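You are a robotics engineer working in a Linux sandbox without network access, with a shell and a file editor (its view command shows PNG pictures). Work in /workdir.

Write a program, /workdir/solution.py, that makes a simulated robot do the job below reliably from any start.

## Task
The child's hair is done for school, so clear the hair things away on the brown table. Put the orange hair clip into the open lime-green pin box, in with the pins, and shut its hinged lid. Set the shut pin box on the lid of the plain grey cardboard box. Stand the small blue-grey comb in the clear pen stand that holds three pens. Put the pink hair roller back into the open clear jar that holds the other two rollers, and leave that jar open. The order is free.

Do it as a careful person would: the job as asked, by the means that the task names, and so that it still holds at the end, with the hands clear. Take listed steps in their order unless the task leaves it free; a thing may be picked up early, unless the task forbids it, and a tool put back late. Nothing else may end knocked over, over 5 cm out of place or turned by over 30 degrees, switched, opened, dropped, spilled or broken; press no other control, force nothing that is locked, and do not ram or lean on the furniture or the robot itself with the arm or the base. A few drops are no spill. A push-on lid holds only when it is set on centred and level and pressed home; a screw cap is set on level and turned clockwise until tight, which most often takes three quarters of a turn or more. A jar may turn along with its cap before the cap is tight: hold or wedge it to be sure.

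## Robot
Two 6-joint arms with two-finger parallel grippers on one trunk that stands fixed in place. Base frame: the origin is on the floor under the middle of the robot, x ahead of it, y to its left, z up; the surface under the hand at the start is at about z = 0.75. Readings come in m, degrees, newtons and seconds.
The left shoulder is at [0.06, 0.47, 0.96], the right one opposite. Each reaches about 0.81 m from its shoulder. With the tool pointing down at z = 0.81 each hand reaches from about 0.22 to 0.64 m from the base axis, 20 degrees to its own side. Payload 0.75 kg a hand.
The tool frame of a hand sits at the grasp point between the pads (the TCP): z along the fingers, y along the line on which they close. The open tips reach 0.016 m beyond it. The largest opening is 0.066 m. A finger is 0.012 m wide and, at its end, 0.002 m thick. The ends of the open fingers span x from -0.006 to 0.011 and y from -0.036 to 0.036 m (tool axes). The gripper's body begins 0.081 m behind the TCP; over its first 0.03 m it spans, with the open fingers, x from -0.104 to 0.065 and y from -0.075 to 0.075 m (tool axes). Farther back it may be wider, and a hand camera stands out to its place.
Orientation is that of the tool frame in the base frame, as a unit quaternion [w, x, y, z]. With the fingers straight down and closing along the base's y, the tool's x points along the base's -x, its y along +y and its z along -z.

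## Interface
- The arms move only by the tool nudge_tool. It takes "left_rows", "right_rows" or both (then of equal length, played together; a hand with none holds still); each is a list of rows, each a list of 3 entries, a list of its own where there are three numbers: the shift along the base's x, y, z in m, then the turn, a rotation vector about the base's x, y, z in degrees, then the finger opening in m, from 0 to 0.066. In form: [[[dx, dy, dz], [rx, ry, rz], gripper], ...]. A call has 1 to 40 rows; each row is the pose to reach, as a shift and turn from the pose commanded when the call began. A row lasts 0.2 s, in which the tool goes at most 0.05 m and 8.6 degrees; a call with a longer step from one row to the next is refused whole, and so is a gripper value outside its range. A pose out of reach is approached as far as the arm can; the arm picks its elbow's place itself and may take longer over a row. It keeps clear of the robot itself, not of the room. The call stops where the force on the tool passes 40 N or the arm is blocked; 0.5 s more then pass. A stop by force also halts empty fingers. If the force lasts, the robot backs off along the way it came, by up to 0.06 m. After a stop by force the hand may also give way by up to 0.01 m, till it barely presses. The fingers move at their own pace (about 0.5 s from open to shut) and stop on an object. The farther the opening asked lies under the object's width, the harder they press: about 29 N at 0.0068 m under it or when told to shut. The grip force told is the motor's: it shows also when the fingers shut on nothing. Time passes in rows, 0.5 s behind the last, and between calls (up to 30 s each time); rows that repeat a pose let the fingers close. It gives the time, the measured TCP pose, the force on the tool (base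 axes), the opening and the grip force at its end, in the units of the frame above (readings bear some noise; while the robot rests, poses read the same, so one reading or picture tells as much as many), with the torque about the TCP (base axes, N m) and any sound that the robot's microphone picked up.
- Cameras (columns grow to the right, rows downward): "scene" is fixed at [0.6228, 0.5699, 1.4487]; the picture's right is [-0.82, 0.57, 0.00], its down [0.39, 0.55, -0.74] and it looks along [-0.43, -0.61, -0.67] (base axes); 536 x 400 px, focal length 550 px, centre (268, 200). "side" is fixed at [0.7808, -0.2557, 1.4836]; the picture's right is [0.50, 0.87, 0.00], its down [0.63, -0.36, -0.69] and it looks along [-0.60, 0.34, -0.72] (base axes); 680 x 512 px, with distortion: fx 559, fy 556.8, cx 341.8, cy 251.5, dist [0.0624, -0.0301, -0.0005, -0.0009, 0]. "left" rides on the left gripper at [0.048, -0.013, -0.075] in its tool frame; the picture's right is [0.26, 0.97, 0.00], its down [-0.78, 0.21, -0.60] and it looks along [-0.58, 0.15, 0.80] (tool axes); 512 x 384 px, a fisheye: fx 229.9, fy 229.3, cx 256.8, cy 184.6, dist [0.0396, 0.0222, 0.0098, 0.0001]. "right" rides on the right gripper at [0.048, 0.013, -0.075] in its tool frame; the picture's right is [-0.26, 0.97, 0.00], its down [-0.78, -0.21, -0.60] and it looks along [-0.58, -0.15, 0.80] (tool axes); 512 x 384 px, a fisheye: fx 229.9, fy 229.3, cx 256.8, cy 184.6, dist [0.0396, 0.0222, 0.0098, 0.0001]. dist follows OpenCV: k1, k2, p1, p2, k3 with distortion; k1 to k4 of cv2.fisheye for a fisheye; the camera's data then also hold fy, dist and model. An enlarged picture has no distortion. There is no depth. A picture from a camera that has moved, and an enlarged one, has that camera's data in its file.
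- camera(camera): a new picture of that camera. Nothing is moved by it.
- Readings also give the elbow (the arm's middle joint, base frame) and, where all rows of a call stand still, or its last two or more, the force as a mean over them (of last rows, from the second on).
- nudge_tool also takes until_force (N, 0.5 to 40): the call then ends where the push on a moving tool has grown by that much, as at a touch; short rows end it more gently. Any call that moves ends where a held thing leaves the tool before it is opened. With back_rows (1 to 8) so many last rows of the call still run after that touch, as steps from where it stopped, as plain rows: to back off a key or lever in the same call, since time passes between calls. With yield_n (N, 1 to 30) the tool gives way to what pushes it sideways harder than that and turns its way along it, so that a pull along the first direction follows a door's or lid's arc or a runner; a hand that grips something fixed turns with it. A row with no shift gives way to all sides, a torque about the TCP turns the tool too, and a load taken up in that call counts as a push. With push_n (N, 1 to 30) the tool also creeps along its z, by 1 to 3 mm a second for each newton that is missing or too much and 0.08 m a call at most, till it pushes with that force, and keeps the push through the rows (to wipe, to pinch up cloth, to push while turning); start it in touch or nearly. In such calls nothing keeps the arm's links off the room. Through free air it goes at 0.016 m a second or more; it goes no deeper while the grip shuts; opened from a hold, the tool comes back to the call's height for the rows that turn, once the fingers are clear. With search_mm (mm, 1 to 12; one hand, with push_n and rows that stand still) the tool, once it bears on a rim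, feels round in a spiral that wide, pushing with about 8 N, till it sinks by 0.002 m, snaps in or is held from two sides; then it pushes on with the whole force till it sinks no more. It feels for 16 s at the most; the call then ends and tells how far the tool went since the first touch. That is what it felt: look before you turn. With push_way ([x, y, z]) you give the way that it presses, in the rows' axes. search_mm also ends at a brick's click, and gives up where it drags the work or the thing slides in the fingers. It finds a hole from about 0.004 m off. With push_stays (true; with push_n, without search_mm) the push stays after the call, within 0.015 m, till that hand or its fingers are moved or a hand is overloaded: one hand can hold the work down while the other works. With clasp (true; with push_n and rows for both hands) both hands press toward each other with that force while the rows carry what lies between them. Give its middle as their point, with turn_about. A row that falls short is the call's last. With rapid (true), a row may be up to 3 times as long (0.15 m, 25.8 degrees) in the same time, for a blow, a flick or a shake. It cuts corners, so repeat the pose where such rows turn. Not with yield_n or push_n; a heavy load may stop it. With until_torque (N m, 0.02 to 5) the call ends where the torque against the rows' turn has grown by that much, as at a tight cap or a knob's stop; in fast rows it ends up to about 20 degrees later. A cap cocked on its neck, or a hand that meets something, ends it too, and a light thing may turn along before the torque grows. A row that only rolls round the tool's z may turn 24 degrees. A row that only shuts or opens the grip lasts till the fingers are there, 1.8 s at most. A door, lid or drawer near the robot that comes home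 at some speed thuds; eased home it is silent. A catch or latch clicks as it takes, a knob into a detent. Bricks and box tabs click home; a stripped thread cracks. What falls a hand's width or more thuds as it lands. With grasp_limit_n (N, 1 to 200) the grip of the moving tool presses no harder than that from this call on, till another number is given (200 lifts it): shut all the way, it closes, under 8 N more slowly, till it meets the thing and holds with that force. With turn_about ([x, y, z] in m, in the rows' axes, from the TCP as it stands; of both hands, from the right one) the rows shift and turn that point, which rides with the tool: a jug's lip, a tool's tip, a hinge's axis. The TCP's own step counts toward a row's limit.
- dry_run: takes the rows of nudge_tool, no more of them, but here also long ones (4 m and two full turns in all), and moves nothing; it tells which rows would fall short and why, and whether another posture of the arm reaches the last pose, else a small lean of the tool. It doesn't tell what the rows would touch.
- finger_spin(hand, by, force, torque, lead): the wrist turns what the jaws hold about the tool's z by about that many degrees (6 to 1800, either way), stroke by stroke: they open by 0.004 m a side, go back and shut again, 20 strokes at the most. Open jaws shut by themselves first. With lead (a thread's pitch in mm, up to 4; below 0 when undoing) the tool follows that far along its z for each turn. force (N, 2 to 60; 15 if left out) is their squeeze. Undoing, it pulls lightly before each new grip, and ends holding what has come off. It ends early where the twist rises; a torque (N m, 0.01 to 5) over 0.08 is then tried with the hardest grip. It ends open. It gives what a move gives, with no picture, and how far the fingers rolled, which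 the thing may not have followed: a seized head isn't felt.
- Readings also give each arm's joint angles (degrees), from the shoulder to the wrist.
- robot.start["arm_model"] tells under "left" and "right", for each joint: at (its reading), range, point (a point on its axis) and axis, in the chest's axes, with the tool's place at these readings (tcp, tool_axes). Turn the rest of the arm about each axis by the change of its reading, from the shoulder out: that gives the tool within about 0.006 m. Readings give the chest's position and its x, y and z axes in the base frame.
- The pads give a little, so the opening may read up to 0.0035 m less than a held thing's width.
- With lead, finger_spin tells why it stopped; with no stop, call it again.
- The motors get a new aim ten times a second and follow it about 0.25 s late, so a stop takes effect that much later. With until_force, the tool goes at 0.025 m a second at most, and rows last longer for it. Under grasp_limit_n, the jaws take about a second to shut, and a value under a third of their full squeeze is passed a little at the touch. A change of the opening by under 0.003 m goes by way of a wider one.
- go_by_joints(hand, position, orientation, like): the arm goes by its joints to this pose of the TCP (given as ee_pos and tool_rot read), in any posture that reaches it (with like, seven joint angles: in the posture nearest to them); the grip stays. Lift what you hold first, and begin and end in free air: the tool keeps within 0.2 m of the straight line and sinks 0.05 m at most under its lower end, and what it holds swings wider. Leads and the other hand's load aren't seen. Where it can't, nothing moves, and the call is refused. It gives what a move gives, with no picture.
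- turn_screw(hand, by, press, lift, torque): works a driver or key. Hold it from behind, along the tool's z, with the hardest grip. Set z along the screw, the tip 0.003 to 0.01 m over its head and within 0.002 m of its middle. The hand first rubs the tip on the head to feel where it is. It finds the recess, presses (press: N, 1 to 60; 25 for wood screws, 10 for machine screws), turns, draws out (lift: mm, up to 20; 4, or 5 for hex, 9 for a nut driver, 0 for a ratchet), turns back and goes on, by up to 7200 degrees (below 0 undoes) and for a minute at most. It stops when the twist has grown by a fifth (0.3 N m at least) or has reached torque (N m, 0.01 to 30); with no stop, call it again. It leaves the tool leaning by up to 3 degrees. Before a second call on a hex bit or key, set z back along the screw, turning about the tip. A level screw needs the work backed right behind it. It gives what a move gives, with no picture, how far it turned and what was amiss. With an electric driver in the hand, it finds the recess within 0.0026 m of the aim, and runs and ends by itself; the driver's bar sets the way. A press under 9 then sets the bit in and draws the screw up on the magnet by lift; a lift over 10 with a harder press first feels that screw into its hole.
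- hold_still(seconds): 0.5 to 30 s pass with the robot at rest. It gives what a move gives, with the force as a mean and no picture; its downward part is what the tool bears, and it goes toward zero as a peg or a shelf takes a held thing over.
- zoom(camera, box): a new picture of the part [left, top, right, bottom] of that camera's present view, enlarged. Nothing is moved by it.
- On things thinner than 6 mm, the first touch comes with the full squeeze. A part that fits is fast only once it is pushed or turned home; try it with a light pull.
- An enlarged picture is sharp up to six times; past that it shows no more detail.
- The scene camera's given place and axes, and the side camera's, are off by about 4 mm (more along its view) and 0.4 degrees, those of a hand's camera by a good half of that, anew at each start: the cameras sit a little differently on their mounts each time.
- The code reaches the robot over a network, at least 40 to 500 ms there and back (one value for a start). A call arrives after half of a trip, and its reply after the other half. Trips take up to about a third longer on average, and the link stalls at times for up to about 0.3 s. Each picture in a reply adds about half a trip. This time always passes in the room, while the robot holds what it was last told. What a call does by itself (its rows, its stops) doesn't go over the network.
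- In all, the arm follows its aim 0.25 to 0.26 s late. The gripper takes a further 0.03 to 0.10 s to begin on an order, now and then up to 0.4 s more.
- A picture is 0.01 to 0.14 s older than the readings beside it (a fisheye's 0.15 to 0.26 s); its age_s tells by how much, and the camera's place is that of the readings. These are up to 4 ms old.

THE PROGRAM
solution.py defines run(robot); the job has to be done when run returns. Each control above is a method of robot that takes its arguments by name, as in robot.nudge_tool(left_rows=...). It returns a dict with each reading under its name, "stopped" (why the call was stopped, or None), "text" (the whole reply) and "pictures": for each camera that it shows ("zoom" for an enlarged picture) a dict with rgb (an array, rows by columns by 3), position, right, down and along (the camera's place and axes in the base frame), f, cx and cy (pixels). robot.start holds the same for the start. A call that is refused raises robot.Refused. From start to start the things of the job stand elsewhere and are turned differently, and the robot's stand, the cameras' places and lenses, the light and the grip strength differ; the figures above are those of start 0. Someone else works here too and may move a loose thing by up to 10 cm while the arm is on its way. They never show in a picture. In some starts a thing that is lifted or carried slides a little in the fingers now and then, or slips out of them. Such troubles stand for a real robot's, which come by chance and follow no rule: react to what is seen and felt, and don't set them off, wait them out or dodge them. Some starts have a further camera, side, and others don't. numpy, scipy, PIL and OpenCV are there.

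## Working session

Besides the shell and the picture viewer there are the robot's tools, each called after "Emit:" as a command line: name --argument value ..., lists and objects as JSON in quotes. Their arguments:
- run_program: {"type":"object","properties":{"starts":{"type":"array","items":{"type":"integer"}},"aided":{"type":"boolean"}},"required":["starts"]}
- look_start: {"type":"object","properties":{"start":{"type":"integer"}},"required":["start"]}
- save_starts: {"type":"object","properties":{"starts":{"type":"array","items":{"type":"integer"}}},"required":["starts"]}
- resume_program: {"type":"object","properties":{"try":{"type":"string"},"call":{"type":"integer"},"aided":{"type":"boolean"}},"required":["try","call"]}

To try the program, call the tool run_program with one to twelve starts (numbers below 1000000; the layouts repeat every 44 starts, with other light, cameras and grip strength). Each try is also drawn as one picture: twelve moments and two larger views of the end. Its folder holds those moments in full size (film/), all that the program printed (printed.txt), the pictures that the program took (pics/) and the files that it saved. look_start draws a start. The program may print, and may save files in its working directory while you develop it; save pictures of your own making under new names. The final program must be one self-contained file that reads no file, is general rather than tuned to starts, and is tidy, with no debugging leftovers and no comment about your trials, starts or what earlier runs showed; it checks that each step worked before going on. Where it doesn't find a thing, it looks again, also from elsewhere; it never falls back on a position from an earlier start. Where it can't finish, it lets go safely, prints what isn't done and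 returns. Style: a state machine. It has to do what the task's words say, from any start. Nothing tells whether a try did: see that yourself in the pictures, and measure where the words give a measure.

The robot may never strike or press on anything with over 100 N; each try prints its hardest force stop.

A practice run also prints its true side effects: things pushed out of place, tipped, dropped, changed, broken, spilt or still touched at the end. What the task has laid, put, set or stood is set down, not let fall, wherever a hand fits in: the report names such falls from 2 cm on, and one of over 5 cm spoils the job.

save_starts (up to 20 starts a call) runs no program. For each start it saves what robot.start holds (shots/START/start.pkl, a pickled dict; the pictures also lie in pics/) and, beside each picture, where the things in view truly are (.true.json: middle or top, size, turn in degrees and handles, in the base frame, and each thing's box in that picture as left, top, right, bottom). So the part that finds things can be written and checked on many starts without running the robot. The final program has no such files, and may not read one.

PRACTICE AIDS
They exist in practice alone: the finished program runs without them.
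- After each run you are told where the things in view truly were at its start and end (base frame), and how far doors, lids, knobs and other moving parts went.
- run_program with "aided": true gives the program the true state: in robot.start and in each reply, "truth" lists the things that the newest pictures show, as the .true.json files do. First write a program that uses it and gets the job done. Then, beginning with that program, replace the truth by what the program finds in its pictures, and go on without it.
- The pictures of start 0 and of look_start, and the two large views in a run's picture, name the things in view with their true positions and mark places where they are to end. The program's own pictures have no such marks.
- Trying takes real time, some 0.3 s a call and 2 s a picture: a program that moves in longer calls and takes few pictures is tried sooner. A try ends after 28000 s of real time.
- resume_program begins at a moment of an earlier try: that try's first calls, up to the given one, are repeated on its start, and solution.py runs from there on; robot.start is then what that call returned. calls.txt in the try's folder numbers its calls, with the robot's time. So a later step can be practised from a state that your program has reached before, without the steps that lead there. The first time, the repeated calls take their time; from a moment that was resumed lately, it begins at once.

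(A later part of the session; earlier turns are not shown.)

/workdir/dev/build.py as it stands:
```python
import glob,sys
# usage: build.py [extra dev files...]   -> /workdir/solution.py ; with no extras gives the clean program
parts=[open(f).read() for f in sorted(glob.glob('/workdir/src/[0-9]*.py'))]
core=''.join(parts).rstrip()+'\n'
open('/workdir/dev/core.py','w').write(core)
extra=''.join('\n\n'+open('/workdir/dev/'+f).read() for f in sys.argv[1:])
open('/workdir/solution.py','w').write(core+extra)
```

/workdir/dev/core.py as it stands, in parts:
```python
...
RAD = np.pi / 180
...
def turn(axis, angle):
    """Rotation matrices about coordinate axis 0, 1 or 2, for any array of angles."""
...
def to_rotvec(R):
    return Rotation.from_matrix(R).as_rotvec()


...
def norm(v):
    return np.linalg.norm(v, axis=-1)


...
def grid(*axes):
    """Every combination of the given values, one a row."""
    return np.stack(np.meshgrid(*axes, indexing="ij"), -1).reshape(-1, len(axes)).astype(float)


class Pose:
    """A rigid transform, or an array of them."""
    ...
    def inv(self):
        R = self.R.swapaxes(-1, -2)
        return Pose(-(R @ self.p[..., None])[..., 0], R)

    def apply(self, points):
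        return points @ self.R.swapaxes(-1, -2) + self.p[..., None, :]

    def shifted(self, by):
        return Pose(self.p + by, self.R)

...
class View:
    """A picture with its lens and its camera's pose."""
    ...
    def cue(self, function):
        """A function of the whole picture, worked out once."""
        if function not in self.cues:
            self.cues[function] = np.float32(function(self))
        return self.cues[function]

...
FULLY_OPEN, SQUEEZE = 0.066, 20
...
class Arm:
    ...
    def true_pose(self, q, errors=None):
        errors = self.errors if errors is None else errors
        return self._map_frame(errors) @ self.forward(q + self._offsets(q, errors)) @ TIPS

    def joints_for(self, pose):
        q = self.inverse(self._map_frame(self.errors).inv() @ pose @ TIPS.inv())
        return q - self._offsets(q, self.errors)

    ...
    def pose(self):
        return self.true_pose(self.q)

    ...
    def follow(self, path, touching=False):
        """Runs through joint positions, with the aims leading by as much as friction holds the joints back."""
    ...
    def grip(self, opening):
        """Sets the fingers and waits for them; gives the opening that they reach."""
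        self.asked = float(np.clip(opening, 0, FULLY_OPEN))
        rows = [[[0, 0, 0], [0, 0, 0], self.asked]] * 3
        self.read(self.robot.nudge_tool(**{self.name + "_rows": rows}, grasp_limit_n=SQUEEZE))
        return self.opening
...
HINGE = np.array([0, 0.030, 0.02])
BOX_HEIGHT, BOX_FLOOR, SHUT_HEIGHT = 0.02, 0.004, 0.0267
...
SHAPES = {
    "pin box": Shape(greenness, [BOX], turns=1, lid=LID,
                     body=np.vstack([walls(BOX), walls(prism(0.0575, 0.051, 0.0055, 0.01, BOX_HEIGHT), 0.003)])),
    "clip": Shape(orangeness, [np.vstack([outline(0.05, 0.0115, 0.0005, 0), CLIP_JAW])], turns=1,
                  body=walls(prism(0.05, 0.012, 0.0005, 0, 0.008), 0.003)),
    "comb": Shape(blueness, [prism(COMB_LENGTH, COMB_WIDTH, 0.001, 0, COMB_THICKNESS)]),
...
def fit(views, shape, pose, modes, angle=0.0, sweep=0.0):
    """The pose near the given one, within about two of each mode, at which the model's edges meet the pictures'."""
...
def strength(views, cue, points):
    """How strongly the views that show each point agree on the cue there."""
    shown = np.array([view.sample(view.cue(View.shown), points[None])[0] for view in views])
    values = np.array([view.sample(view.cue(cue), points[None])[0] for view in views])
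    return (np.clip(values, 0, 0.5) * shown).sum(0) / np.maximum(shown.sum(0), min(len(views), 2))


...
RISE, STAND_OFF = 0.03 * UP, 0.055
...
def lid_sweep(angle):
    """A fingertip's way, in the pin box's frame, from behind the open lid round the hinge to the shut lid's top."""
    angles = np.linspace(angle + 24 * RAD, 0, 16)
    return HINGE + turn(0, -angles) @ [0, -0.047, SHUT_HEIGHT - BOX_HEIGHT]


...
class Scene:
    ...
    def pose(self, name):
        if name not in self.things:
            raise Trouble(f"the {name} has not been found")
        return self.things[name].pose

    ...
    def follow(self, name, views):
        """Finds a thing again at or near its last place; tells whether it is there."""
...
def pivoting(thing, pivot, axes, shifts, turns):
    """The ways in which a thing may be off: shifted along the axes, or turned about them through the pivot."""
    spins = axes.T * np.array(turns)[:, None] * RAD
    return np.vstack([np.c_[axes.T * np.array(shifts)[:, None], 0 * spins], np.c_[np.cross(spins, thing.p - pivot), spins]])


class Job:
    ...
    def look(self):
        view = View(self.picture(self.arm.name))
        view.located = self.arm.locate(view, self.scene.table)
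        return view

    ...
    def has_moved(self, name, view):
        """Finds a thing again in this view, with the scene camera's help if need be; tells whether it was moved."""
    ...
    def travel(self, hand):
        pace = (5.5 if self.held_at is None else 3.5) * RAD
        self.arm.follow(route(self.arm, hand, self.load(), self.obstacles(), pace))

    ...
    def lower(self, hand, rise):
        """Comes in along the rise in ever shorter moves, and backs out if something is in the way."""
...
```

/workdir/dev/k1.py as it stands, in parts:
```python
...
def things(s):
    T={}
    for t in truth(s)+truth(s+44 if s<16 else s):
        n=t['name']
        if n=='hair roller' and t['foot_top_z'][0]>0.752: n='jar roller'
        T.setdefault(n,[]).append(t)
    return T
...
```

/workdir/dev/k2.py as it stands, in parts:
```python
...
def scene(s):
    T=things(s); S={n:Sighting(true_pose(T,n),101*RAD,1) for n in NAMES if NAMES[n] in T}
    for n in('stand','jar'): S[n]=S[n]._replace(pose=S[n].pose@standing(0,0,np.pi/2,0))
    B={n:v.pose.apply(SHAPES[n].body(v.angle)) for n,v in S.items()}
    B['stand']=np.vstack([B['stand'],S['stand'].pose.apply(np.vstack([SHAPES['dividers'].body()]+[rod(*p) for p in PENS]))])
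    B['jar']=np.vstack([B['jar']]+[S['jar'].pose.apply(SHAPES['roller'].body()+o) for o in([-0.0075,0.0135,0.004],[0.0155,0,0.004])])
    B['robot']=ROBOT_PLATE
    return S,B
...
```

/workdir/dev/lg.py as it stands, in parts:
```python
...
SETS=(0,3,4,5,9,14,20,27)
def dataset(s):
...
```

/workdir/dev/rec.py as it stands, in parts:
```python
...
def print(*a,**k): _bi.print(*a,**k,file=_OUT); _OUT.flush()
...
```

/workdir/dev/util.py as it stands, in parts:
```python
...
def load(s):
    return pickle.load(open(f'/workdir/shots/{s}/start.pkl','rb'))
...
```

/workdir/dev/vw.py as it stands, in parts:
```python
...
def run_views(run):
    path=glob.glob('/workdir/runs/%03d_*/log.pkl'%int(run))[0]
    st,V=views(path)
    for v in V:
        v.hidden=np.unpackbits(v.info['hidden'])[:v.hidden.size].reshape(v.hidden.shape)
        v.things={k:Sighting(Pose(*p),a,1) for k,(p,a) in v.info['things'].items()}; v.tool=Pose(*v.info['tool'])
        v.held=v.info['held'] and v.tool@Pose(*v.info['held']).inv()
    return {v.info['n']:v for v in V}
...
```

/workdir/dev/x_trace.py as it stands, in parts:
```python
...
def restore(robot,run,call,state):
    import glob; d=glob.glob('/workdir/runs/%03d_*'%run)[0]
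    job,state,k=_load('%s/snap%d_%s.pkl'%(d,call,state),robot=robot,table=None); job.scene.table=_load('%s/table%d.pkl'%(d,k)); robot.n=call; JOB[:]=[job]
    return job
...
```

View /workdir/start0/pics/000_side.png

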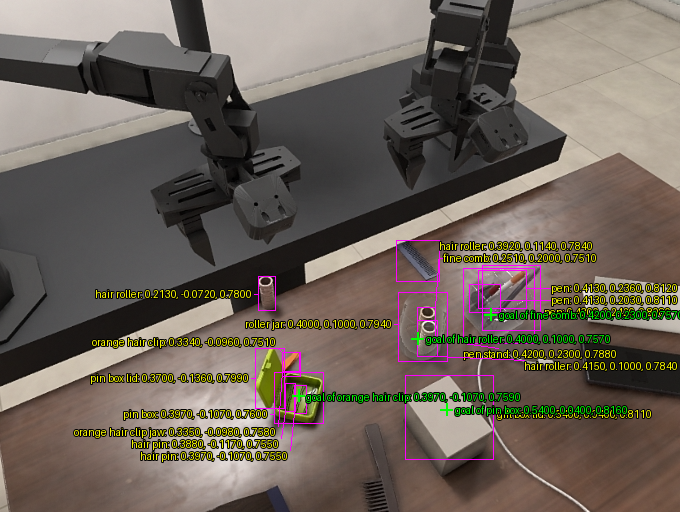

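```bash
cd /workdir; cat runs/017*/out.txt; cat dev/lg.py; cat dev/util.py; python3 - <<'E'
import pickle
L=pickle.load(open('/workdir/runs/017_start0/log.pkl','rb'))
for t in L[0][2]['truth']: print(t)
E
```

```text
== survey None call 0
  follow stand #23  [ 0.2 -0. ] 0.7° q0.45 
  rings 2 [-7.7 15.1 15.4  1.1]
   pin box (397,-101) 138° q0.36 | grey box (539,45) -0° q0.52 | jar (400,103) 0° q0.54 | stand (420,234) 0° q0.45 | comb (252,203) -0° q0.41 | clip (333,-90) 113° q0.22 | roller (214,-66) 0° q0.50
== choose None call 23
  plan roller roller -> jar left 5.3 (214,-66,52) tilt 24 az -150 cam up => (394,93,73) tilt 24 az -120 cam up
== pick roller call 23
  follow roller #26  [ 0. -0.] 0.0° q0.58 
  follow roller #30  [ 0.  -0.1] 0.0° q0.59 
  lowered #33 err [ 0.1 -0.5  0.3] 0.2°
  grip #34 21.0 z 48.3
== deliver roller call 36
  hold #37 False open 21.0 q 0.21 0.33 0.36 [ 2.4 -0.3 -3. ] [-0.8  3.   0. ]
  placing None (259,19,44) tilt 28 az -117 cam up 2.8s
  hold #40 True open 21.0 q 0.16 0.14 0.04 [ 1.6 -0.2 -1.7] [0.7 2.  0.1]
  lowered #43 err [-1.3 -0.9  4. ] 0.7°
== verify roller call 46
  follow roller #52  [-2.5 -3.3] 0.0° q0.47 
== choose roller call 52
  plan roller roller -> jar left 5.3 (257,17,52) tilt 24 az -120 cam up => (394,93,73) tilt 24 az -120 cam up
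== pick roller call 52
  follow roller #56  [-0.1 -0.1] 0.0° q0.46 
  follow roller #60  [-0.2  0.1] 0.0° q0.49 
  lowered #63 err [0.4 0.4 0.1] 0.3°
  grip #64 21.2 z 49.2
== deliver roller call 66
  hold #67 True open 21.2 q 0.08 0.15 0.03 [-2.5  0.1  3.8] [ 0.3 -1.  -0.5]
  placing jar (394,94,70) tilt 24 az -120 cam up rel [ -8. -12.  21.] 0.0s
  hold #70 True open 21.2 q 0.11 0.13 0.07 [ 2.  -0.4 -3.2] [-0.8 -0.7 -1.3]
  follow jar #70  [0.  0.6] 0.0° q0.37 
  rings 2 [ -7.9  13.7  -9.8 -11. ]
  placing jar (411,104,70) tilt 24 az -0 cam up rel [14.  0. 21.] 0.0s
  hold #75 True open 21.2 q 0.05 0.09 0.06 [ 2.1 -0.5 -3.1] [-1.5  7.2 -0.7]
  follow jar #75  [99.8 76.3] 0.0° q0.35 
  rings 0 
  placing jar (511,180,70) tilt 24 az -0 cam up rel [14.  0. 21.] 0.0s
  hold #78 True open 21.2 q 0.11 0.10 0.05 [ 1.9 -0.3 -3. ] [-1.8  7.2 -0.6]
  follow jar #78 LOST [0. 0.] 0.0° q0.35 
  follow jar #79 LOST [0. 0.] 0.0° q0.35 
Trouble: the jar is no longer where it was
== recover roller call 79
  grip #80 21.2 z 156.2
== deliver roller call 80
  hold #81 True open 21.2 q 0.12 0.12 0.04 [ 1.4 -0.3 -2.2] [-1.6  7.1  0. ]
  placing None (278,17,49) tilt 24 az 60 cam up 2.7s
  hold #84 True open 21.2 q 0.38 0.38 0.38 [ 0.3 -0.2 -0.1] [-0.   1.5 -0.4]
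  lowered #87 err [-0.6 -0.4 -0.2] 0.3°
== verify roller call 90
  follow roller #96  [-1.4 -0.3] 0.0° q0.47 
== choose roller call 96
  plan roller roller -> jar left 5.1 (279,20,52) tilt 18 az -45 cam up => (510,180,73) tilt 18 az 0 cam up
== pick roller call 96
  follow roller #101  [-0.2 -0.1] 0.0° q0.49 
  follow roller #105  [ 0.  -0.1] 0.0° q0.43 
  lowered #108 err [ 1.1 -1.3  1. ] 0.3°
  grip #109 20.7 z 52.3
== deliver roller call 111
  hold #112 True open 20.7 q 0.08 0.11 0.07 [ 0.4 -0.2 -2.1] [0.7 0.3 0.1]
  placing jar (512,180,73) tilt 18 az -1 cam up rel [10.  0. 21.] 0.0s
  hold #115 True open 20.7 q 0.05 0.09 0.08 [ 1.2  0.1 -2.9] [0.6 0.  0.1]
  follow jar #115  [-60.9  -8.5] 0.0° q0.21 
  rings 0 
  placing None (281,18,52) tilt 18 az -46 cam up 2.8s
  hold #118 True open 20.7 q 0.05 0.09 0.09 [ 0.   0.2 -2.1] [1.1 0.9 0. ]
  lowered #121 err [-0.2 -0.9 -0.5] 0.2°
== verify roller call 124
  follow roller #130  [ 0.1 -1.3] 0.0° q0.47 
== choose roller call 130
  plan comb comb -> stand left 3.4 (290,203,0) tilt 5 az 180 cam dn => (408,225,107) tilt 75 az 0 cam up
== pick comb call 130
  follow comb #134  [-0.5  1. ] 0.1° q0.32 
  look 138 True 0.52
  follow comb #138  [-0.3  0.1] 0.2° q0.36 
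  lowered #141 err [ 1.  -0.5  0.9] 0.1°
  grip #143 28.3 z 1.2
  look 144 False 0.45
== deliver comb call 145
  hold #146 True open 28.3 q 0.37 0.40 0.39 [-1.2  0.1  3.4] [ 0.8 -1.2 -0.5]
  placing stand (407,226,109) tilt 75 az -0 cam up rel [-19.   -9.   69.8] 0.9s
  hold #150 True open 28.3 q 0.40 0.45 0.42 [-1.4 -0.1  4.4] [ 0.6 -1.9 -0.2]
  follow stand #150  [0.1 0.9] -0.6° q0.44 
  placing stand (407,227,109) tilt 75 az -1 cam up rel [-19.   -9.   69.8] 0.9s
  lowered #156 err [ 0.4 -0.2 -0.1] 0.3°
== verify comb call 159
== choose comb call 165
  plan clip clip -> pin box right 3.7 (334,-92,4) tilt 16 az -46 cam up => (397,-103,11) tilt 16 az -66 cam up
== pick clip call 166
  follow clip #170  [ 0.9 -0.6] 2.9° q0.39 
  follow clip #174  [-0.1 -0.1] 0.7° q0.36 
  lowered #177 err [-0.4  1.3  0.8] 0.4°
  grip #179 11.4 z 3.2
== deliver clip call 181
  hold #182 True open 11.4 q 0.25 0.29 0.31 [-1.3 -0.3  2.4] [ 1.1 -4.5  0.4]
  placing pin box (398,-102,10) tilt 16 az -68 cam up rel [0. 0. 7.] 0.0s
  hold #185 False open 11.4 q 0.22 0.31 0.37 [-2.2 -0.9  5.1] [ 2.3 -6.  -0.8]
  follow pin box #185  [5.1 3.1] -5.3° q0.37 lid 99.6
  placing pin box (401,-99,18) tilt 24 az -88 cam up rel [0. 0. 7.] 0.0s
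  hold #188 True open 11.4 q 0.42 0.43 0.44 [-0.  -0.1  0.9] [ 0.4 -2.  -0.1]
  follow pin box #188  [ 0.3 -0. ] -0.3° q0.38 lid 100.0
  placing pin box (402,-99,18) tilt 24 az -89 cam up rel [0. 0. 7.] 0.0s
  lowered #191 err [-0.7  0.8 -0.2] 0.6°
== verify clip call 194
== choose clip call 200
  plan lid pin box -> None right 0.4 (357,-139,55) tilt 30 az 12 cam up
== shut pin box call 200
  follow pin box #204  [-0.5 -0.5] 0.1° q0.49 lid 99.5
  lowered #210 err [ 0.3 -0.5  0.1] 0.4°
   ~~ 212 heard click
== verify pin box call 213
  follow pin box #219  [31.5 25.3] 179.3° q0.53 lid -1.0
== choose pin box call 219
  plan pin box pin box -> grey box left 6.0 (433,-73,8) tilt 35 az -49 cam up => (539,45,71) tilt 35 az -0 cam up
== pick pin box call 220
  follow pin box #225  [0.4 0. ] -0.0° q0.39 lid 0.9
  follow pin box #229  [-0.2  0.4] 0.3° q0.40 lid 1.8
  lowered #232 err [ 0.4 -0.5 -0.3] 0.3°
  grip #233 63.1 z 8.3
== deliver pin box call 235
  hold #236 True open 63.1 q 0.11 0.14 0.18 [1.4 1.1 1.5] [1.4 7.3 0.1]
  placing grey box (542,44,71) tilt 35 az -1 cam up rel [ 0.  0. 63.] 0.0s
  hold #239 True open 63.1 q 0.13 0.16 0.17 [ 0.6  0.2 -1. ] [-2.   1.4  2.1]
  follow grey box #239 LOST [0. 0.] 0.0° q0.52 
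  follow grey box #240  [0.7 0.2] 0.6° q0.22 
  placing grey box (542,44,71) tilt 35 az -0 cam up rel [ 0.  0. 63.] 0.0s
  lowered #243 err [0.1 0.3 0.3] 0.1°
== verify pin box call 246
== choose pin box call 252
Trouble: no way is seen to put the roller into the jar
== recover pin box call 252
real 476 s, cpu 84 s, calls 253
import pickle,sys,numpy as np,cv2
from core import *
from util import sheet
np.set_printoptions(suppress=True,precision=2,linewidth=220)
def unpack(r):
    r=dict(r); r['pictures']={c:{**p,'rgb':cv2.imdecode(p['rgb'],1)} for c,p in r['pictures'].items()}; return r
def views(path):
    L=pickle.load(open(path,'rb')); out=[]; last=None
    for n,k,r in L:
        if n in('camera','zoom'): last=r
        if n=='note' and k=='view':
            u=unpack(last); v=View(list(u['pictures'].values())[0]); v.pose=Pose(*r['pose']); v.info=r; v.reply=u; out.append(v)
    return unpack(L[0][2]),out
SETS=(0,3,4,5,9,14,20,27)
def dataset(s):
    tr,D=pickle.load(open(f'/workdir/v/set{s}.pkl','rb')); V=[]
    for d in D:
        v=View({**d['pic'],'rgb':cv2.imdecode(d['pic']['rgb'],1)}); v.pose=Pose(*d['pose']); v.info=d['info']; v.truth=d['truth']
        v.hidden=np.unpackbits(d['hidden'])[:v.hidden.size].reshape(v.hidden.shape); V.append(v)
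    from util import truth
    T={}
    for t in truth(s):
        n=t['name']
        if n=='hair roller' and t['foot_top_z'][0]>0.752: n='jar roller'
        T.setdefault(n,[]).append(t)
    return T,V
def crop(v,X,size,px=320):
    """virtual pinhole crop looking at X, size metres across; returns image and the virtual view"""
    X=np.asarray(X,float); z=unit(X-v.pose.p); x=unit(np.cross(v.pose.R[:,1],z)); R=np.stack([x,np.cross(z,x),z],1); d=norm(X-v.pose.p)
    g=(np.arange(px)-px/2+0.5)*size/px; P=X+g[None,:,None]*R[:,0]+g[:,None,None]*R[:,1]
    w=View(dict(rgb=np.zeros((px,px,3),np.uint8),position=v.pose.p,right=R[:,0],down=R[:,1],along=R[:,2],f=d*px/size,cx=px/2,cy=px/2))
    pp=v.project(P).astype(np.float32); w.rgb=cv2.remap(v.rgb,pp[...,0],pp[...,1],cv2.INTER_CUBIC); w.P=P
    return w
def dots(w,pts,col=(255,255,0)):
    for p in w.project(pts):
        if np.abs(p).max()<2000: cv2.circle(w.rgb,tuple(np.int32(p*16).tolist()),10,col,-1,cv2.LINE_AA,4)
NAMES={'pin box':'pin box','clip':'orange hair clip','comb':'fine comb','grey box':'gift box lid','roller':'hair roller','jar':'roller jar','stand':'pen stand'}
def true_pose(T,n):
    t=T[NAMES[n]][0]; yaw=t['yaw']*RAD+{'comb':np.pi/2,'grey box':np.pi/2}.get(n,0)
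    return standing(*t['centre'][:2],yaw)
import pickle, json, glob, os, numpy as np, cv2
def load(s):
    return pickle.load(open(f'/workdir/shots/{s}/start.pkl','rb'))
def truth(s):
    th={}
    for f in sorted(glob.glob(f'/workdir/shots/{s}/pics/*.true.json')):
        for t in json.load(open(f))['things']:
            k=(t['name'],tuple(t['centre']))
            th.setdefault(k,t)
    return list(th.values())
def sheet(ims,cols,name,labels=None):
    h=max(i.shape[0] for i in ims); w=max(i.shape[1] for i in ims)
    rows=(len(ims)+cols-1)//cols
    S=np.zeros((rows*h,cols*w,3),np.uint8)
    for k,i in enumerate(ims):
        y,x=(k//cols)*h,(k%cols)*w
        S[y:y+i.shape[0],x:x+i.shape[1]]=i
        if labels: cv2.putText(S,str(labels[k]),(x+4,y+16),cv2.FONT_HERSHEY_SIMPLEX,0.55,(255,255,0),2)
    cv2.imwrite(name,S[...,::-1])
{'name': 'orange hair clip', 'centre': [0.334, -0.096, 0.751], 'size': [0.05, 0.012, 0.002], 'yaw': -64.0, 'tilt': 0, 'foot_top_z': [0.75, 0.752]}
{'name': 'pin box', 'centre': [0.397, -0.107, 0.76], 'size': [0.063, 0.057, 0.02], 'yaw': 137.0, 'tilt': 0, 'foot_top_z': [0.75, 0.77]}
{'name': 'pin box lid', 'centre': [0.37, -0.136, 0.799], 'handles': [[0.367, -0.14, 0.831]], 'moves': 'turns', 'axis': [0.74, -0.68, 0.0], 'pivot': [0.376, -0.129, 0.77], 'now': 101.1, 'shut_open': [0.0, 115.0]}
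{'name': 'gift box lid', 'centre': [0.54, 0.04, 0.811], 'size': [0.072, 0.092, 0.005], 'yaw': -90.0, 'tilt': 0, 'foot_top_z': [0.808, 0.813]}
{'name': 'fine comb', 'centre': [0.251, 0.2, 0.751], 'size': [0.029, 0.003, 0.098], 'yaw': -90.0, 'tilt': 90, 'foot_top_z': [0.75, 0.753]}
{'name': 'pen stand', 'centre': [0.42, 0.23, 0.788], 'size': [0.069, 0.069, 0.077], 'yaw': -90.0, 'tilt': 0, 'foot_top_z': [0.75, 0.827]}
{'name': 'hair roller', 'centre': [0.213, -0.072, 0.78], 'size': [0.022, 0.021, 0.06], 'yaw': 87.0, 'tilt': 0, 'foot_top_z': [0.75, 0.81]}
{'name': 'roller jar', 'centre': [0.4, 0.1, 0.794], 'size': [0.067, 0.067, 0.089], 'yaw': -90.0, 'tilt': 0, 'foot_top_z': [0.75, 0.839]}
{'name': 'pen', 'centre': [0.413, 0.203, 0.811], 'size': [0.008, 0.008, 0.122], 'yaw': -91.0, 'tilt': 21, 'foot_top_z': [0.753, 0.87]}
{'name': 'pen', 'centre': [0.413, 0.236, 0.812], 'size': [0.008, 0.008, 0.126], 'yaw': -87.0, 'tilt': 23, 'foot_top_z': [0.752, 0.873]}
{'name': 'hair roller', 'centre': [0.392, 0.114, 0.784], 'size': [0.022, 0.021, 0.06], 'yaw': -145.0, 'tilt': 0, 'foot_top_z': [0.754, 0.814]}
{'name': 'hair roller', 'centre': [0.415, 0.1, 0.784], 'size': [0.022, 0.021, 0.06], 'yaw': -145.0, 'tilt': 0, 'foot_top_z': [0.754, 0.814]}
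{'name': 'pen', 'centre': [0.43, 0.242, 0.808], 'size': [0.008, 0.008, 0.135], 'yaw': -89.0, 'tilt': 38, 'foot_top_z': [0.752, 0.864]}
{'name': 'orange hair clip jaw', 'centre': [0.335, -0.098, 0.758], 'handles': [[0.343, -0.115, 0.762]], 'moves': 'turns', 'axis': [0.9, 0.43, 0.0], 'pivot': [0.338, -0.105, 0.757], 'now': -0.0, 'shut_open': [0.0, 26.0]}
{'name': 'hair pin', 'centre': [0.388, -0.117, 0.755], 'size': [0.046, 0.005, 0.002], 'yaw': 142.0, 'tilt': 0, 'foot_top_z': [0.754, 0.756]}
{'name': 'hair pin', 'centre': [0.397, -0.107, 0.755], 'size': [0.046, 0.005, 0.002], 'yaw': 137.0, 'tilt': 0, 'foot_top_z': [0.754, 0.756]}
```

```bash
cd /workdir/dev; cat > x_lid.py <<'E'
def tbox(robot):
    T={t['name']:t for t in robot.truth or []}
    b,l=T.get('pin box'),T.get('pin box lid')
    return b and (np.array(b['centre'])*1e3,b['yaw'],b['tilt'],l and l['now'])
def run(robot):
    job=restore(robot,17,200,'shut'); self=job
    arm, R = self.arm, self.plan.place.R
    arm.grip(FULLY_OPEN)
    self.travel(self.plan.place.shifted(2 * RISE))
    self.has_moved("pin box", self.look())
    box = self.scene.things["pin box"]
    print('hand in box frame',(box.pose.R.T@R).round(2).tolist())
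    sweep = Pose(box.pose.apply(lid_sweep(box.angle)), R)
    arm.grip(0.002)
    self.lower(sweep[0], 2 * RISE)
    for i in range(1,16):
        arm.follow(arm.joints_for(sweep[i:i+1]))
        print(i,(box.pose.inv()@arm.pose).p*1e3,tbox(robot))
E
python3 build.py x_trace.py x_lid.py rec.py
```

```text
(no output)
```

Emit:
resume_program --try "017_start0" --call 200 --aided true

```text
start 0: the program ran to its end; ended at 415 s after 25 calls; force stops 0; side effects: pin box lid is still touched; picture: runs/018_start0/film.png
truly, at the start (base frame, m): orange hair clip middle [0.334, -0.096, 0.751], turned -64.0 degrees; pin box middle [0.397, -0.107, 0.76], turned 137.0 degrees; pin box lid middle [0.37, -0.136, 0.799], turned to 101.1 degrees (shut 0.0, open 115.0); gift box lid middle [0.54, 0.04, 0.811], turned -90.0 degrees; fine comb middle [0.251, 0.2, 0.751], turned -90.0 degrees; pen stand middle [0.42, 0.23, 0.788], turned -90.0 degrees; hair roller middle [0.213, -0.072, 0.78], turned 87.0 degrees; roller jar middle [0.4, 0.1, 0.794], turned -90.0 degrees; pen middle [0.413, 0.203, 0.811], turned -91.0 degrees; pen middle [0.413, 0.236, 0.812], turned -87.0 degrees; hair roller middle [0.392, 0.114, 0.784], turned -145.0 degrees; hair roller middle [0.415, 0.1, 0.784], turned -145.0 degrees; pen middle [0.43, 0.242, 0.808], turned -89.0 degrees; orange hair clip jaw middle [0.335, -0.098, 0.758], turned to -0.0 degrees (shut 0.0, open 26.0); hair pin middle [0.388, -0.117, 0.755], turned 142.0 degrees; hair pin middle [0.397, -0.107, 0.755], turned 137.0 degrees
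truly, at the end (base frame, m): orange hair clip middle [0.41, -0.096, 0.757], turned -98.0 degrees; pin box middle [0.411, -0.097, 0.76], turned 131.0 degrees; pin box lid middle [0.411, -0.097, 0.774], turned to -0.0 degrees (shut 0.0, open 115.0); gift box lid middle [0.54, 0.04, 0.811], turned -90.0 degrees; fine comb middle [0.405, 0.225, 0.801], turned -89.0 degrees; pen stand middle [0.42, 0.23, 0.788], turned -90.0 degrees; hair roller middle [0.279, 0.013, 0.78], turned -62.0 degrees; roller jar middle [0.4, 0.1, 0.794], turned -90.0 degrees; orange hair clip jaw middle [0.41, -0.099, 0.764], turned to -0.0 degrees (shut 0.0, open 26.0); hair pin middle [0.411, -0.097, 0.755], turned 132.0 degrees; hair pin middle [0.4, -0.106, 0.755], turned 137.0 degrees; hair pin middle [0.421, -0.087, 0.755], turned 127.0 degrees; dressing comb middle [0.57, -0.078, 0.752], turned -19.0 degrees; gift box middle [0.54, 0.04, 0.779], turned -90.0 degrees; hair roller middle [0.415, 0.1, 0.784], turned -145.0 degrees; hair band middle [0.575, -0.202, 0.752]
truly, parts that move: pin box lid turns from 0 (shut) to 115 (open) degrees: 101.1 at the start, -0 to 101.1 on the way, -0 at the end; orange hair clip jaw turns from 0 (shut) to 26 (open) degrees: -0 at the start, -0 to -0 on the way, -0 at the end
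```

```bash
cd /workdir; cat runs/018*/out.txt; python3 - <<'E'
import pickle
L=pickle.load(open('/workdir/runs/017_start0/log.pkl','rb'))
C=[l for l in L if l[0]!='note']
for i in range(203,215):
    n,k,r=C[i]
    T={t['name']:t for t in r.get('truth') or []}
    b,l=T.get('pin box'),T.get('pin box lid')
    print(i,n,len(k.get('right_rows',[])),r.get('right_ee_pos'),b and (b['centre'],b['yaw'],b['tilt'],l and l['now']))
E
```

```text
  follow pin box #204  [-0.3 -0.4] 0.0° q0.50 lid 99.8
hand in box frame [[-0.43, -0.87, -0.25], [-0.75, 0.5, -0.43], [0.5, 0.0, -0.87]]
  lowered #210 err [-0.3 -0.2  0.5] 0.2°
1 [-0.3 57.  59.6] (array([ 402., -104.,  760.]), 132.0, 0, 100.0)
2 [-0.3 49.7 63.3] (array([ 403., -103.,  760.]), 132.0, 0, 97.9)
3 [-0.8 44.5 65.2] (array([ 405., -101.,  760.]), 132.0, 0, 95.1)
4 [ 0.7 36.7 67.3] (array([409., -98., 760.]), 132.0, 0, 91.1)
5 [ 0.1 30.5 67.2] (array([409., -98., 760.]), 132.0, 0, 84.1)
6 [ 0.1 23.6 67.1] (array([409., -98., 760.]), 132.0, 0, 76.2)
7 [-0.5 16.4 65.6] (array([409., -98., 760.]), 132.0, 0, 68.3)
8 [ 0.  10.3 64.1] (array([409., -98., 760.]), 132.0, 0, 61.2)
9 [ 0.5  5.3 60. ] (array([409., -98., 760.]), 132.0, 0, 53.5)
10 [-0.4 -1.  55.6] (array([409., -98., 760.]), 132.0, 0, 44.4)
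11 [ 0.3 -5.8 51.4] (array([409., -98., 760.]), 132.0, 0, 37.1)
12 [ -0.3 -10.1  46. ] (array([409., -98., 760.]), 132.0, 0, 27.3)
13 [ -1.7 -14.1  41. ] (array([409., -98., 760.]), 131.0, 0, 17.2)
14 [  1.4 -15.1  33. ] (array([408., -97., 760.]), 132.0, 0, 1.6)
   ~~ 225 heard click
15 [  0.2 -18.4  30.2] (array([411., -97., 760.]), 131.0, 0, -0.0)
real 24 s, cpu 1 s, calls 26
203 nudge_tool 18 [0.3508, -0.1575, 0.8759] ([0.402, -0.104, 0.76], 132.0, 0, 100.0)
204 camera 0 None ([0.402, -0.104, 0.76], 132.0, 0, 100.0)
205 nudge_tool 3 [0.3508, -0.1576, 0.8768] ([0.402, -0.104, 0.76], 132.0, 0, 100.0)
206 nudge_tool 4 [0.3508, -0.1602, 0.855] ([0.402, -0.104, 0.76], 132.0, 0, 100.0)
207 nudge_tool 3 [0.3514, -0.1602, 0.8391] ([0.402, -0.104, 0.76], 132.0, 0, 100.0)
208 nudge_tool 2 [0.352, -0.1607, 0.8282] ([0.402, -0.104, 0.76], 132.0, 0, 100.0)
209 nudge_tool 2 [0.3517, -0.1598, 0.8192] ([0.402, -0.104, 0.76], 132.0, 0, 100.0)
210 nudge_tool 1 [0.3526, -0.1612, 0.8157] ([0.402, -0.104, 0.76], 132.0, 0, 100.0)
211 nudge_tool 14 [0.4098, -0.1083, 0.7942] ([0.434, -0.078, 0.76], 131.0, 0, 36.3)
212 nudge_tool 3 [0.4109, -0.1071, 0.7895] ([0.433, -0.078, 0.76], 131.0, 0, -0.0)
213 nudge_tool 3 [0.4099, -0.1076, 0.8135] ([0.433, -0.079, 0.76], 131.0, 0, -0.0)
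214 nudge_tool 3 [0.4101, -0.1086, 0.8149] ([0.433, -0.079, 0.76], 131.0, 0, -0.0)
```

```bash
cd /workdir/dev; cat > x_lid.py <<'E'
def tbox(robot):
    T={t['name']:t for t in robot.truth or []}
    b,l=T.get('pin box'),T.get('pin box lid')
    return b and (np.array(b['centre'])*1e3,b['yaw'],b['tilt'],l and l['now'])
def run(robot):
    job=restore(robot,17,200,'shut'); self=job
    arm, R = self.arm, self.plan.place.R
    arm.grip(FULLY_OPEN)
    self.travel(self.plan.place.shifted(2 * RISE))
    self.has_moved("pin box", self.look())
    box = self.scene.things["pin box"]
    angles = np.linspace(box.angle + 24 * RAD, 0, 91)
    sweep = Pose(box.pose.apply(HINGE + turn(0, -angles) @ [0, -0.047, SHUT_HEIGHT - BOX_HEIGHT]), R)
    arm.grip(0.002)
    self.lower(sweep[0], 2 * RISE)
    for i in range(1,91,15):
        arm.follow(arm.joints_for(sweep[i:i+15]))
        print(i,(box.pose.inv()@arm.pose).p*1e3,tbox(robot))
E
python3 build.py x_trace.py x_lid.py rec.py
```

```text
(no output)
```

Emit:
resume_program --try "017_start0" --call 200 --aided true

```text
start 0: the program ran to its end; ended at 425 s after 16 calls; force stops 0; side effects: pin box lid is still touched; picture: runs/019_start0/film.png
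truly, at the start (base frame, m): orange hair clip middle [0.334, -0.096, 0.751], turned -64.0 degrees; pin box middle [0.397, -0.107, 0.76], turned 137.0 degrees; pin box lid middle [0.37, -0.136, 0.799], turned to 101.1 degrees (shut 0.0, open 115.0); gift box lid middle [0.54, 0.04, 0.811], turned -90.0 degrees; fine comb middle [0.251, 0.2, 0.751], turned -90.0 degrees; pen stand middle [0.42, 0.23, 0.788], turned -90.0 degrees; hair roller middle [0.213, -0.072, 0.78], turned 87.0 degrees; roller jar middle [0.4, 0.1, 0.794], turned -90.0 degrees; pen middle [0.413, 0.203, 0.811], turned -91.0 degrees; pen middle [0.413, 0.236, 0.812], turned -87.0 degrees; hair roller middle [0.392, 0.114, 0.784], turned -145.0 degrees; hair roller middle [0.415, 0.1, 0.784], turned -145.0 degrees; pen middle [0.43, 0.242, 0.808], turned -89.0 degrees; orange hair clip jaw middle [0.335, -0.098, 0.758], turned to -0.0 degrees (shut 0.0, open 26.0); hair pin middle [0.388, -0.117, 0.755], turned 142.0 degrees; hair pin middle [0.397, -0.107, 0.755], turned 137.0 degrees
truly, at the end (base frame, m): orange hair clip middle [0.406, -0.099, 0.757], turned -97.0 degrees; pin box middle [0.407, -0.1, 0.76], turned 132.0 degrees; pin box lid middle [0.407, -0.099, 0.774], turned to -0.0 degrees (shut 0.0, open 115.0); gift box lid middle [0.54, 0.04, 0.811], turned -90.0 degrees; fine comb middle [0.405, 0.225, 0.801], turned -89.0 degrees; pen stand middle [0.42, 0.23, 0.788], turned -90.0 degrees; hair roller middle [0.279, 0.013, 0.78], turned -62.0 degrees; roller jar middle [0.4, 0.1, 0.794], turned -90.0 degrees; orange hair clip jaw middle [0.406, -0.102, 0.764], turned to -0.0 degrees (shut 0.0, open 26.0); hair pin middle [0.407, -0.099, 0.755], turned 132.0 degrees; hair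 pin middle [0.417, -0.09, 0.755], turned 128.0 degrees; hair pin middle [0.397, -0.109, 0.755], turned 137.0 degrees; dressing comb middle [0.57, -0.078, 0.752], turned -19.0 degrees; gift box middle [0.54, 0.04, 0.779], turned -90.0 degrees; hair roller middle [0.415, 0.1, 0.784], turned -145.0 degrees; hair band middle [0.575, -0.202, 0.752]
truly, parts that move: pin box lid turns from 0 (shut) to 115 (open) degrees: 101.1 at the start, -0 to 101.1 on the way, -0 at the end; orange hair clip jaw turns from 0 (shut) to 26 (open) degrees: -0 at the start, -0 to -0 on the way, -0 at the end
```

```bash
cd /workdir; cat runs/019*/out.txt
```

```text
  follow pin box #204  [-0.2 -0.5] 0.3° q0.49 lid 99.9
  lowered #210 err [0.5 2.1 1.4] 0.4°
1 [-1.2 47.4 63.6] (array([ 404., -103.,  760.]), 132.0, 0, 95.6)
16 [-0.2 30.4 67.6] (array([ 405., -102.,  760.]), 132.0, 0, 77.9)
31 [ 1.  13.9 64.7] (array([ 405., -102.,  760.]), 132.0, 0, 59.6)
46 [-1.4 -0.7 57.2] (array([ 405., -101.,  760.]), 132.0, 0, 42.4)
61 [  0.6 -12.4  43.1] (array([ 405., -101.,  760.]), 132.0, 0, 19.4)
   ~~ 216 heard click
76 [  0.1 -18.7  30.1] (array([ 407., -100.,  760.]), 132.0, 0, -0.0)
real 34 s, cpu 1 s, calls 17
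```

```bash
cd /workdir/dev; python3 build.py >/dev/null; python3 - <<'E'
from vw import *
V=run_views(17); print(sorted(V))
E
python3 vw.py 17 35:0.12:raw 37:0.12:raw 67:0.12:raw 70:0.12:raw 146:0.14:raw 150:0.14:raw 182:0.1 188:0.1
```

```text
[6, 8, 10, 13, 15, 17, 20, 23, 26, 30, 35, 37, 40, 49, 52, 56, 60, 65, 67, 70, 75, 78, 81, 84, 93, 96, 101, 105, 110, 112, 115, 118, 127, 130, 134, 138, 144, 146, 150, 162, 165, 170, 174, 180, 182, 185, 188, 197, 200, 204, 216, 219, 225, 229, 234, 236, 239, 249, 252]
```

View /workdir/v/a.png

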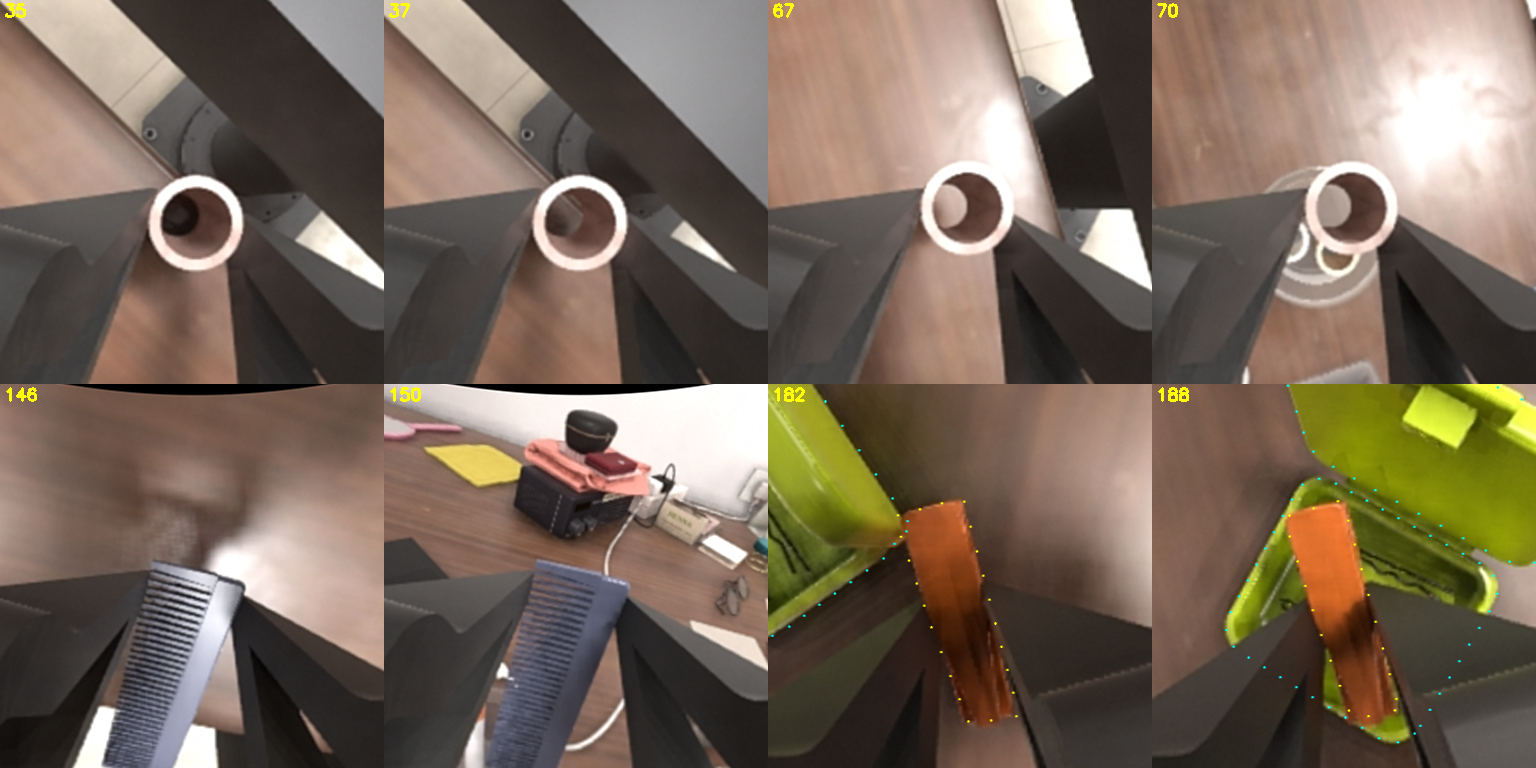

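```bash
cd /workdir/dev; cat > v1.py <<'E'
from vw import *
V=run_views(17)
TOPS=grid(*[np.arange(-0.045,0.045,0.003)]*2,np.arange(0.08,0.1,0.004))
for ids in((20,23),(162,165)):
    vs=[V[i] for i in ids]; st=vs[0].things['stand'].pose
    s=strength(vs,blueness,st.apply(TOPS)); print(ids,np.sort(s)[[-1,-10,-30,-100]],TOPS[s.argmax()]*1e3,(s>0.4).sum())
for ids in((197,200),):
    vs=[V[i] for i in ids]; b=vs[0].things['pin box'].pose; c=vs[0].things['clip']
    for sp in(1,2):
        s=fit(vs,SHAPES['clip'],c.pose,sp*pivoting(c.pose,c.pose.p,c.pose.R,[0.003,0.003,0.002],[8,4,8])); r=b.inv()@s.pose
        print(s.quality,r.p*1e3,to_rotvec(r.R)/RAD,np.abs(r.apply(SHAPES['clip'].solids[0])).max(0)*1e3)
E
python3 v1.py; python3 vw.py 17 162:0.16:stand 165:0.16:stand 197:0.12:clip 200:0.12:clip 249:0.16:raw 252:0.16:raw 229:0.14:raw 239:0.2:raw
```

```text
(20, 23) [0.5 0.5 0.5 0.5] [-36.  -6.  88.] 2048
(162, 165) [0.5 0.5 0.5 0.5] [-36.   3. 100.] 2115
0.3985847811464358 [ 0.27 -0.28  3.76] [ -0.13   4.63 -48.34] [21.1  22.67 17.67]
0.3849185141163387 [ 0.3  -0.62  1.98] [ -1.81   0.36 -49.53] [20.76 23.16 14.  ]
```

View /workdir/v/a.png

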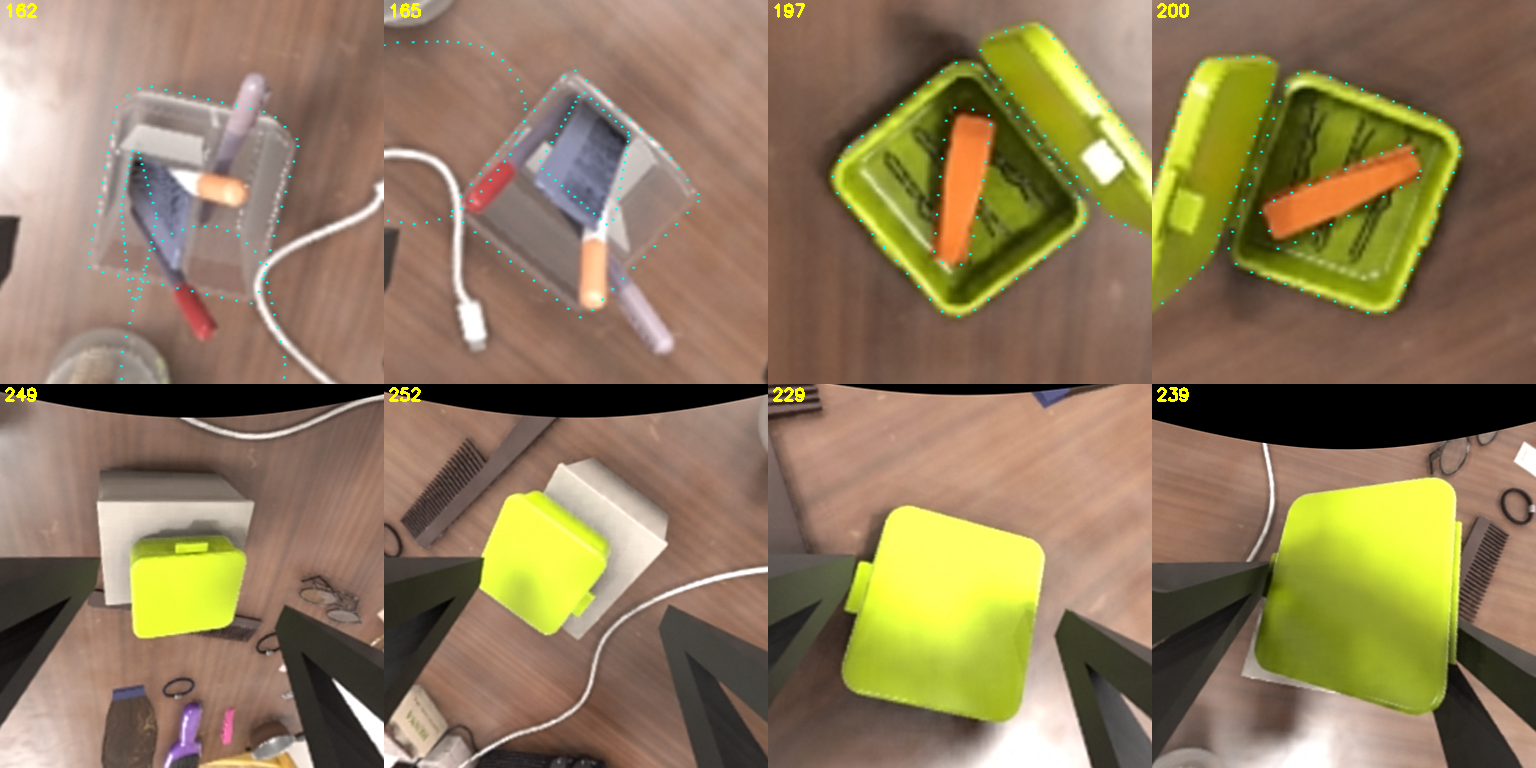

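```bash
cd /workdir/dev; cat > v1.py <<'E'
from vw import *
V=run_views(17)
IN=grid(*[np.arange(-0.03,0.031,0.003)]*2,np.arange(0.02,0.08,0.006))
for a,b in((0.25,0.2),(0.28,0.22),(0.3,0.25)):
  def deep(view):
    _,rg,gb=view.cue(View.tones); return 10*np.minimum(-gb-a,-rg-b)
  for ids in((20,23),(162,165)):
    vs=[V[i] for i in ids]; st=vs[0].things['stand'].pose
    s=strength(vs,deep,st.apply(IN)); print(a,b,ids,np.sort(s)[[-1,-10,-30,-100]],(s>0.3).sum())
  out=[]
  for k in SETS:
    T,W=dataset(k); st=true_pose(T,'stand')
    W=sorted(W,key=lambda v:norm(v.pose.p-st.p))[:2]
    s=strength(W,deep,st.apply(IN)); out.append((s>0.3).sum())
  print(out)
E
python3 v1.py
```

```text
0.25 0.2 (20, 23) [0. 0. 0. 0.] 0
0.25 0.2 (162, 165) [0.5 0.5 0.5 0.5] 451
[np.int64(0), np.int64(0), np.int64(0), np.int64(0), np.int64(0), np.int64(0), np.int64(0), np.int64(0)]
0.28 0.22 (20, 23) [0. 0. 0. 0.] 0
0.28 0.22 (162, 165) [0.5  0.48 0.46 0.43] 275
[np.int64(0), np.int64(0), np.int64(0), np.int64(0), np.int64(0), np.int64(0), np.int64(0), np.int64(0)]
0.3 0.25 (20, 23) [0. 0. 0. 0.] 0
0.3 0.25 (162, 165) [0.27 0.21 0.19 0.16] 0
[np.int64(0), np.int64(0), np.int64(0), np.int64(0), np.int64(0), np.int64(0), np.int64(0), np.int64(0)]
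```

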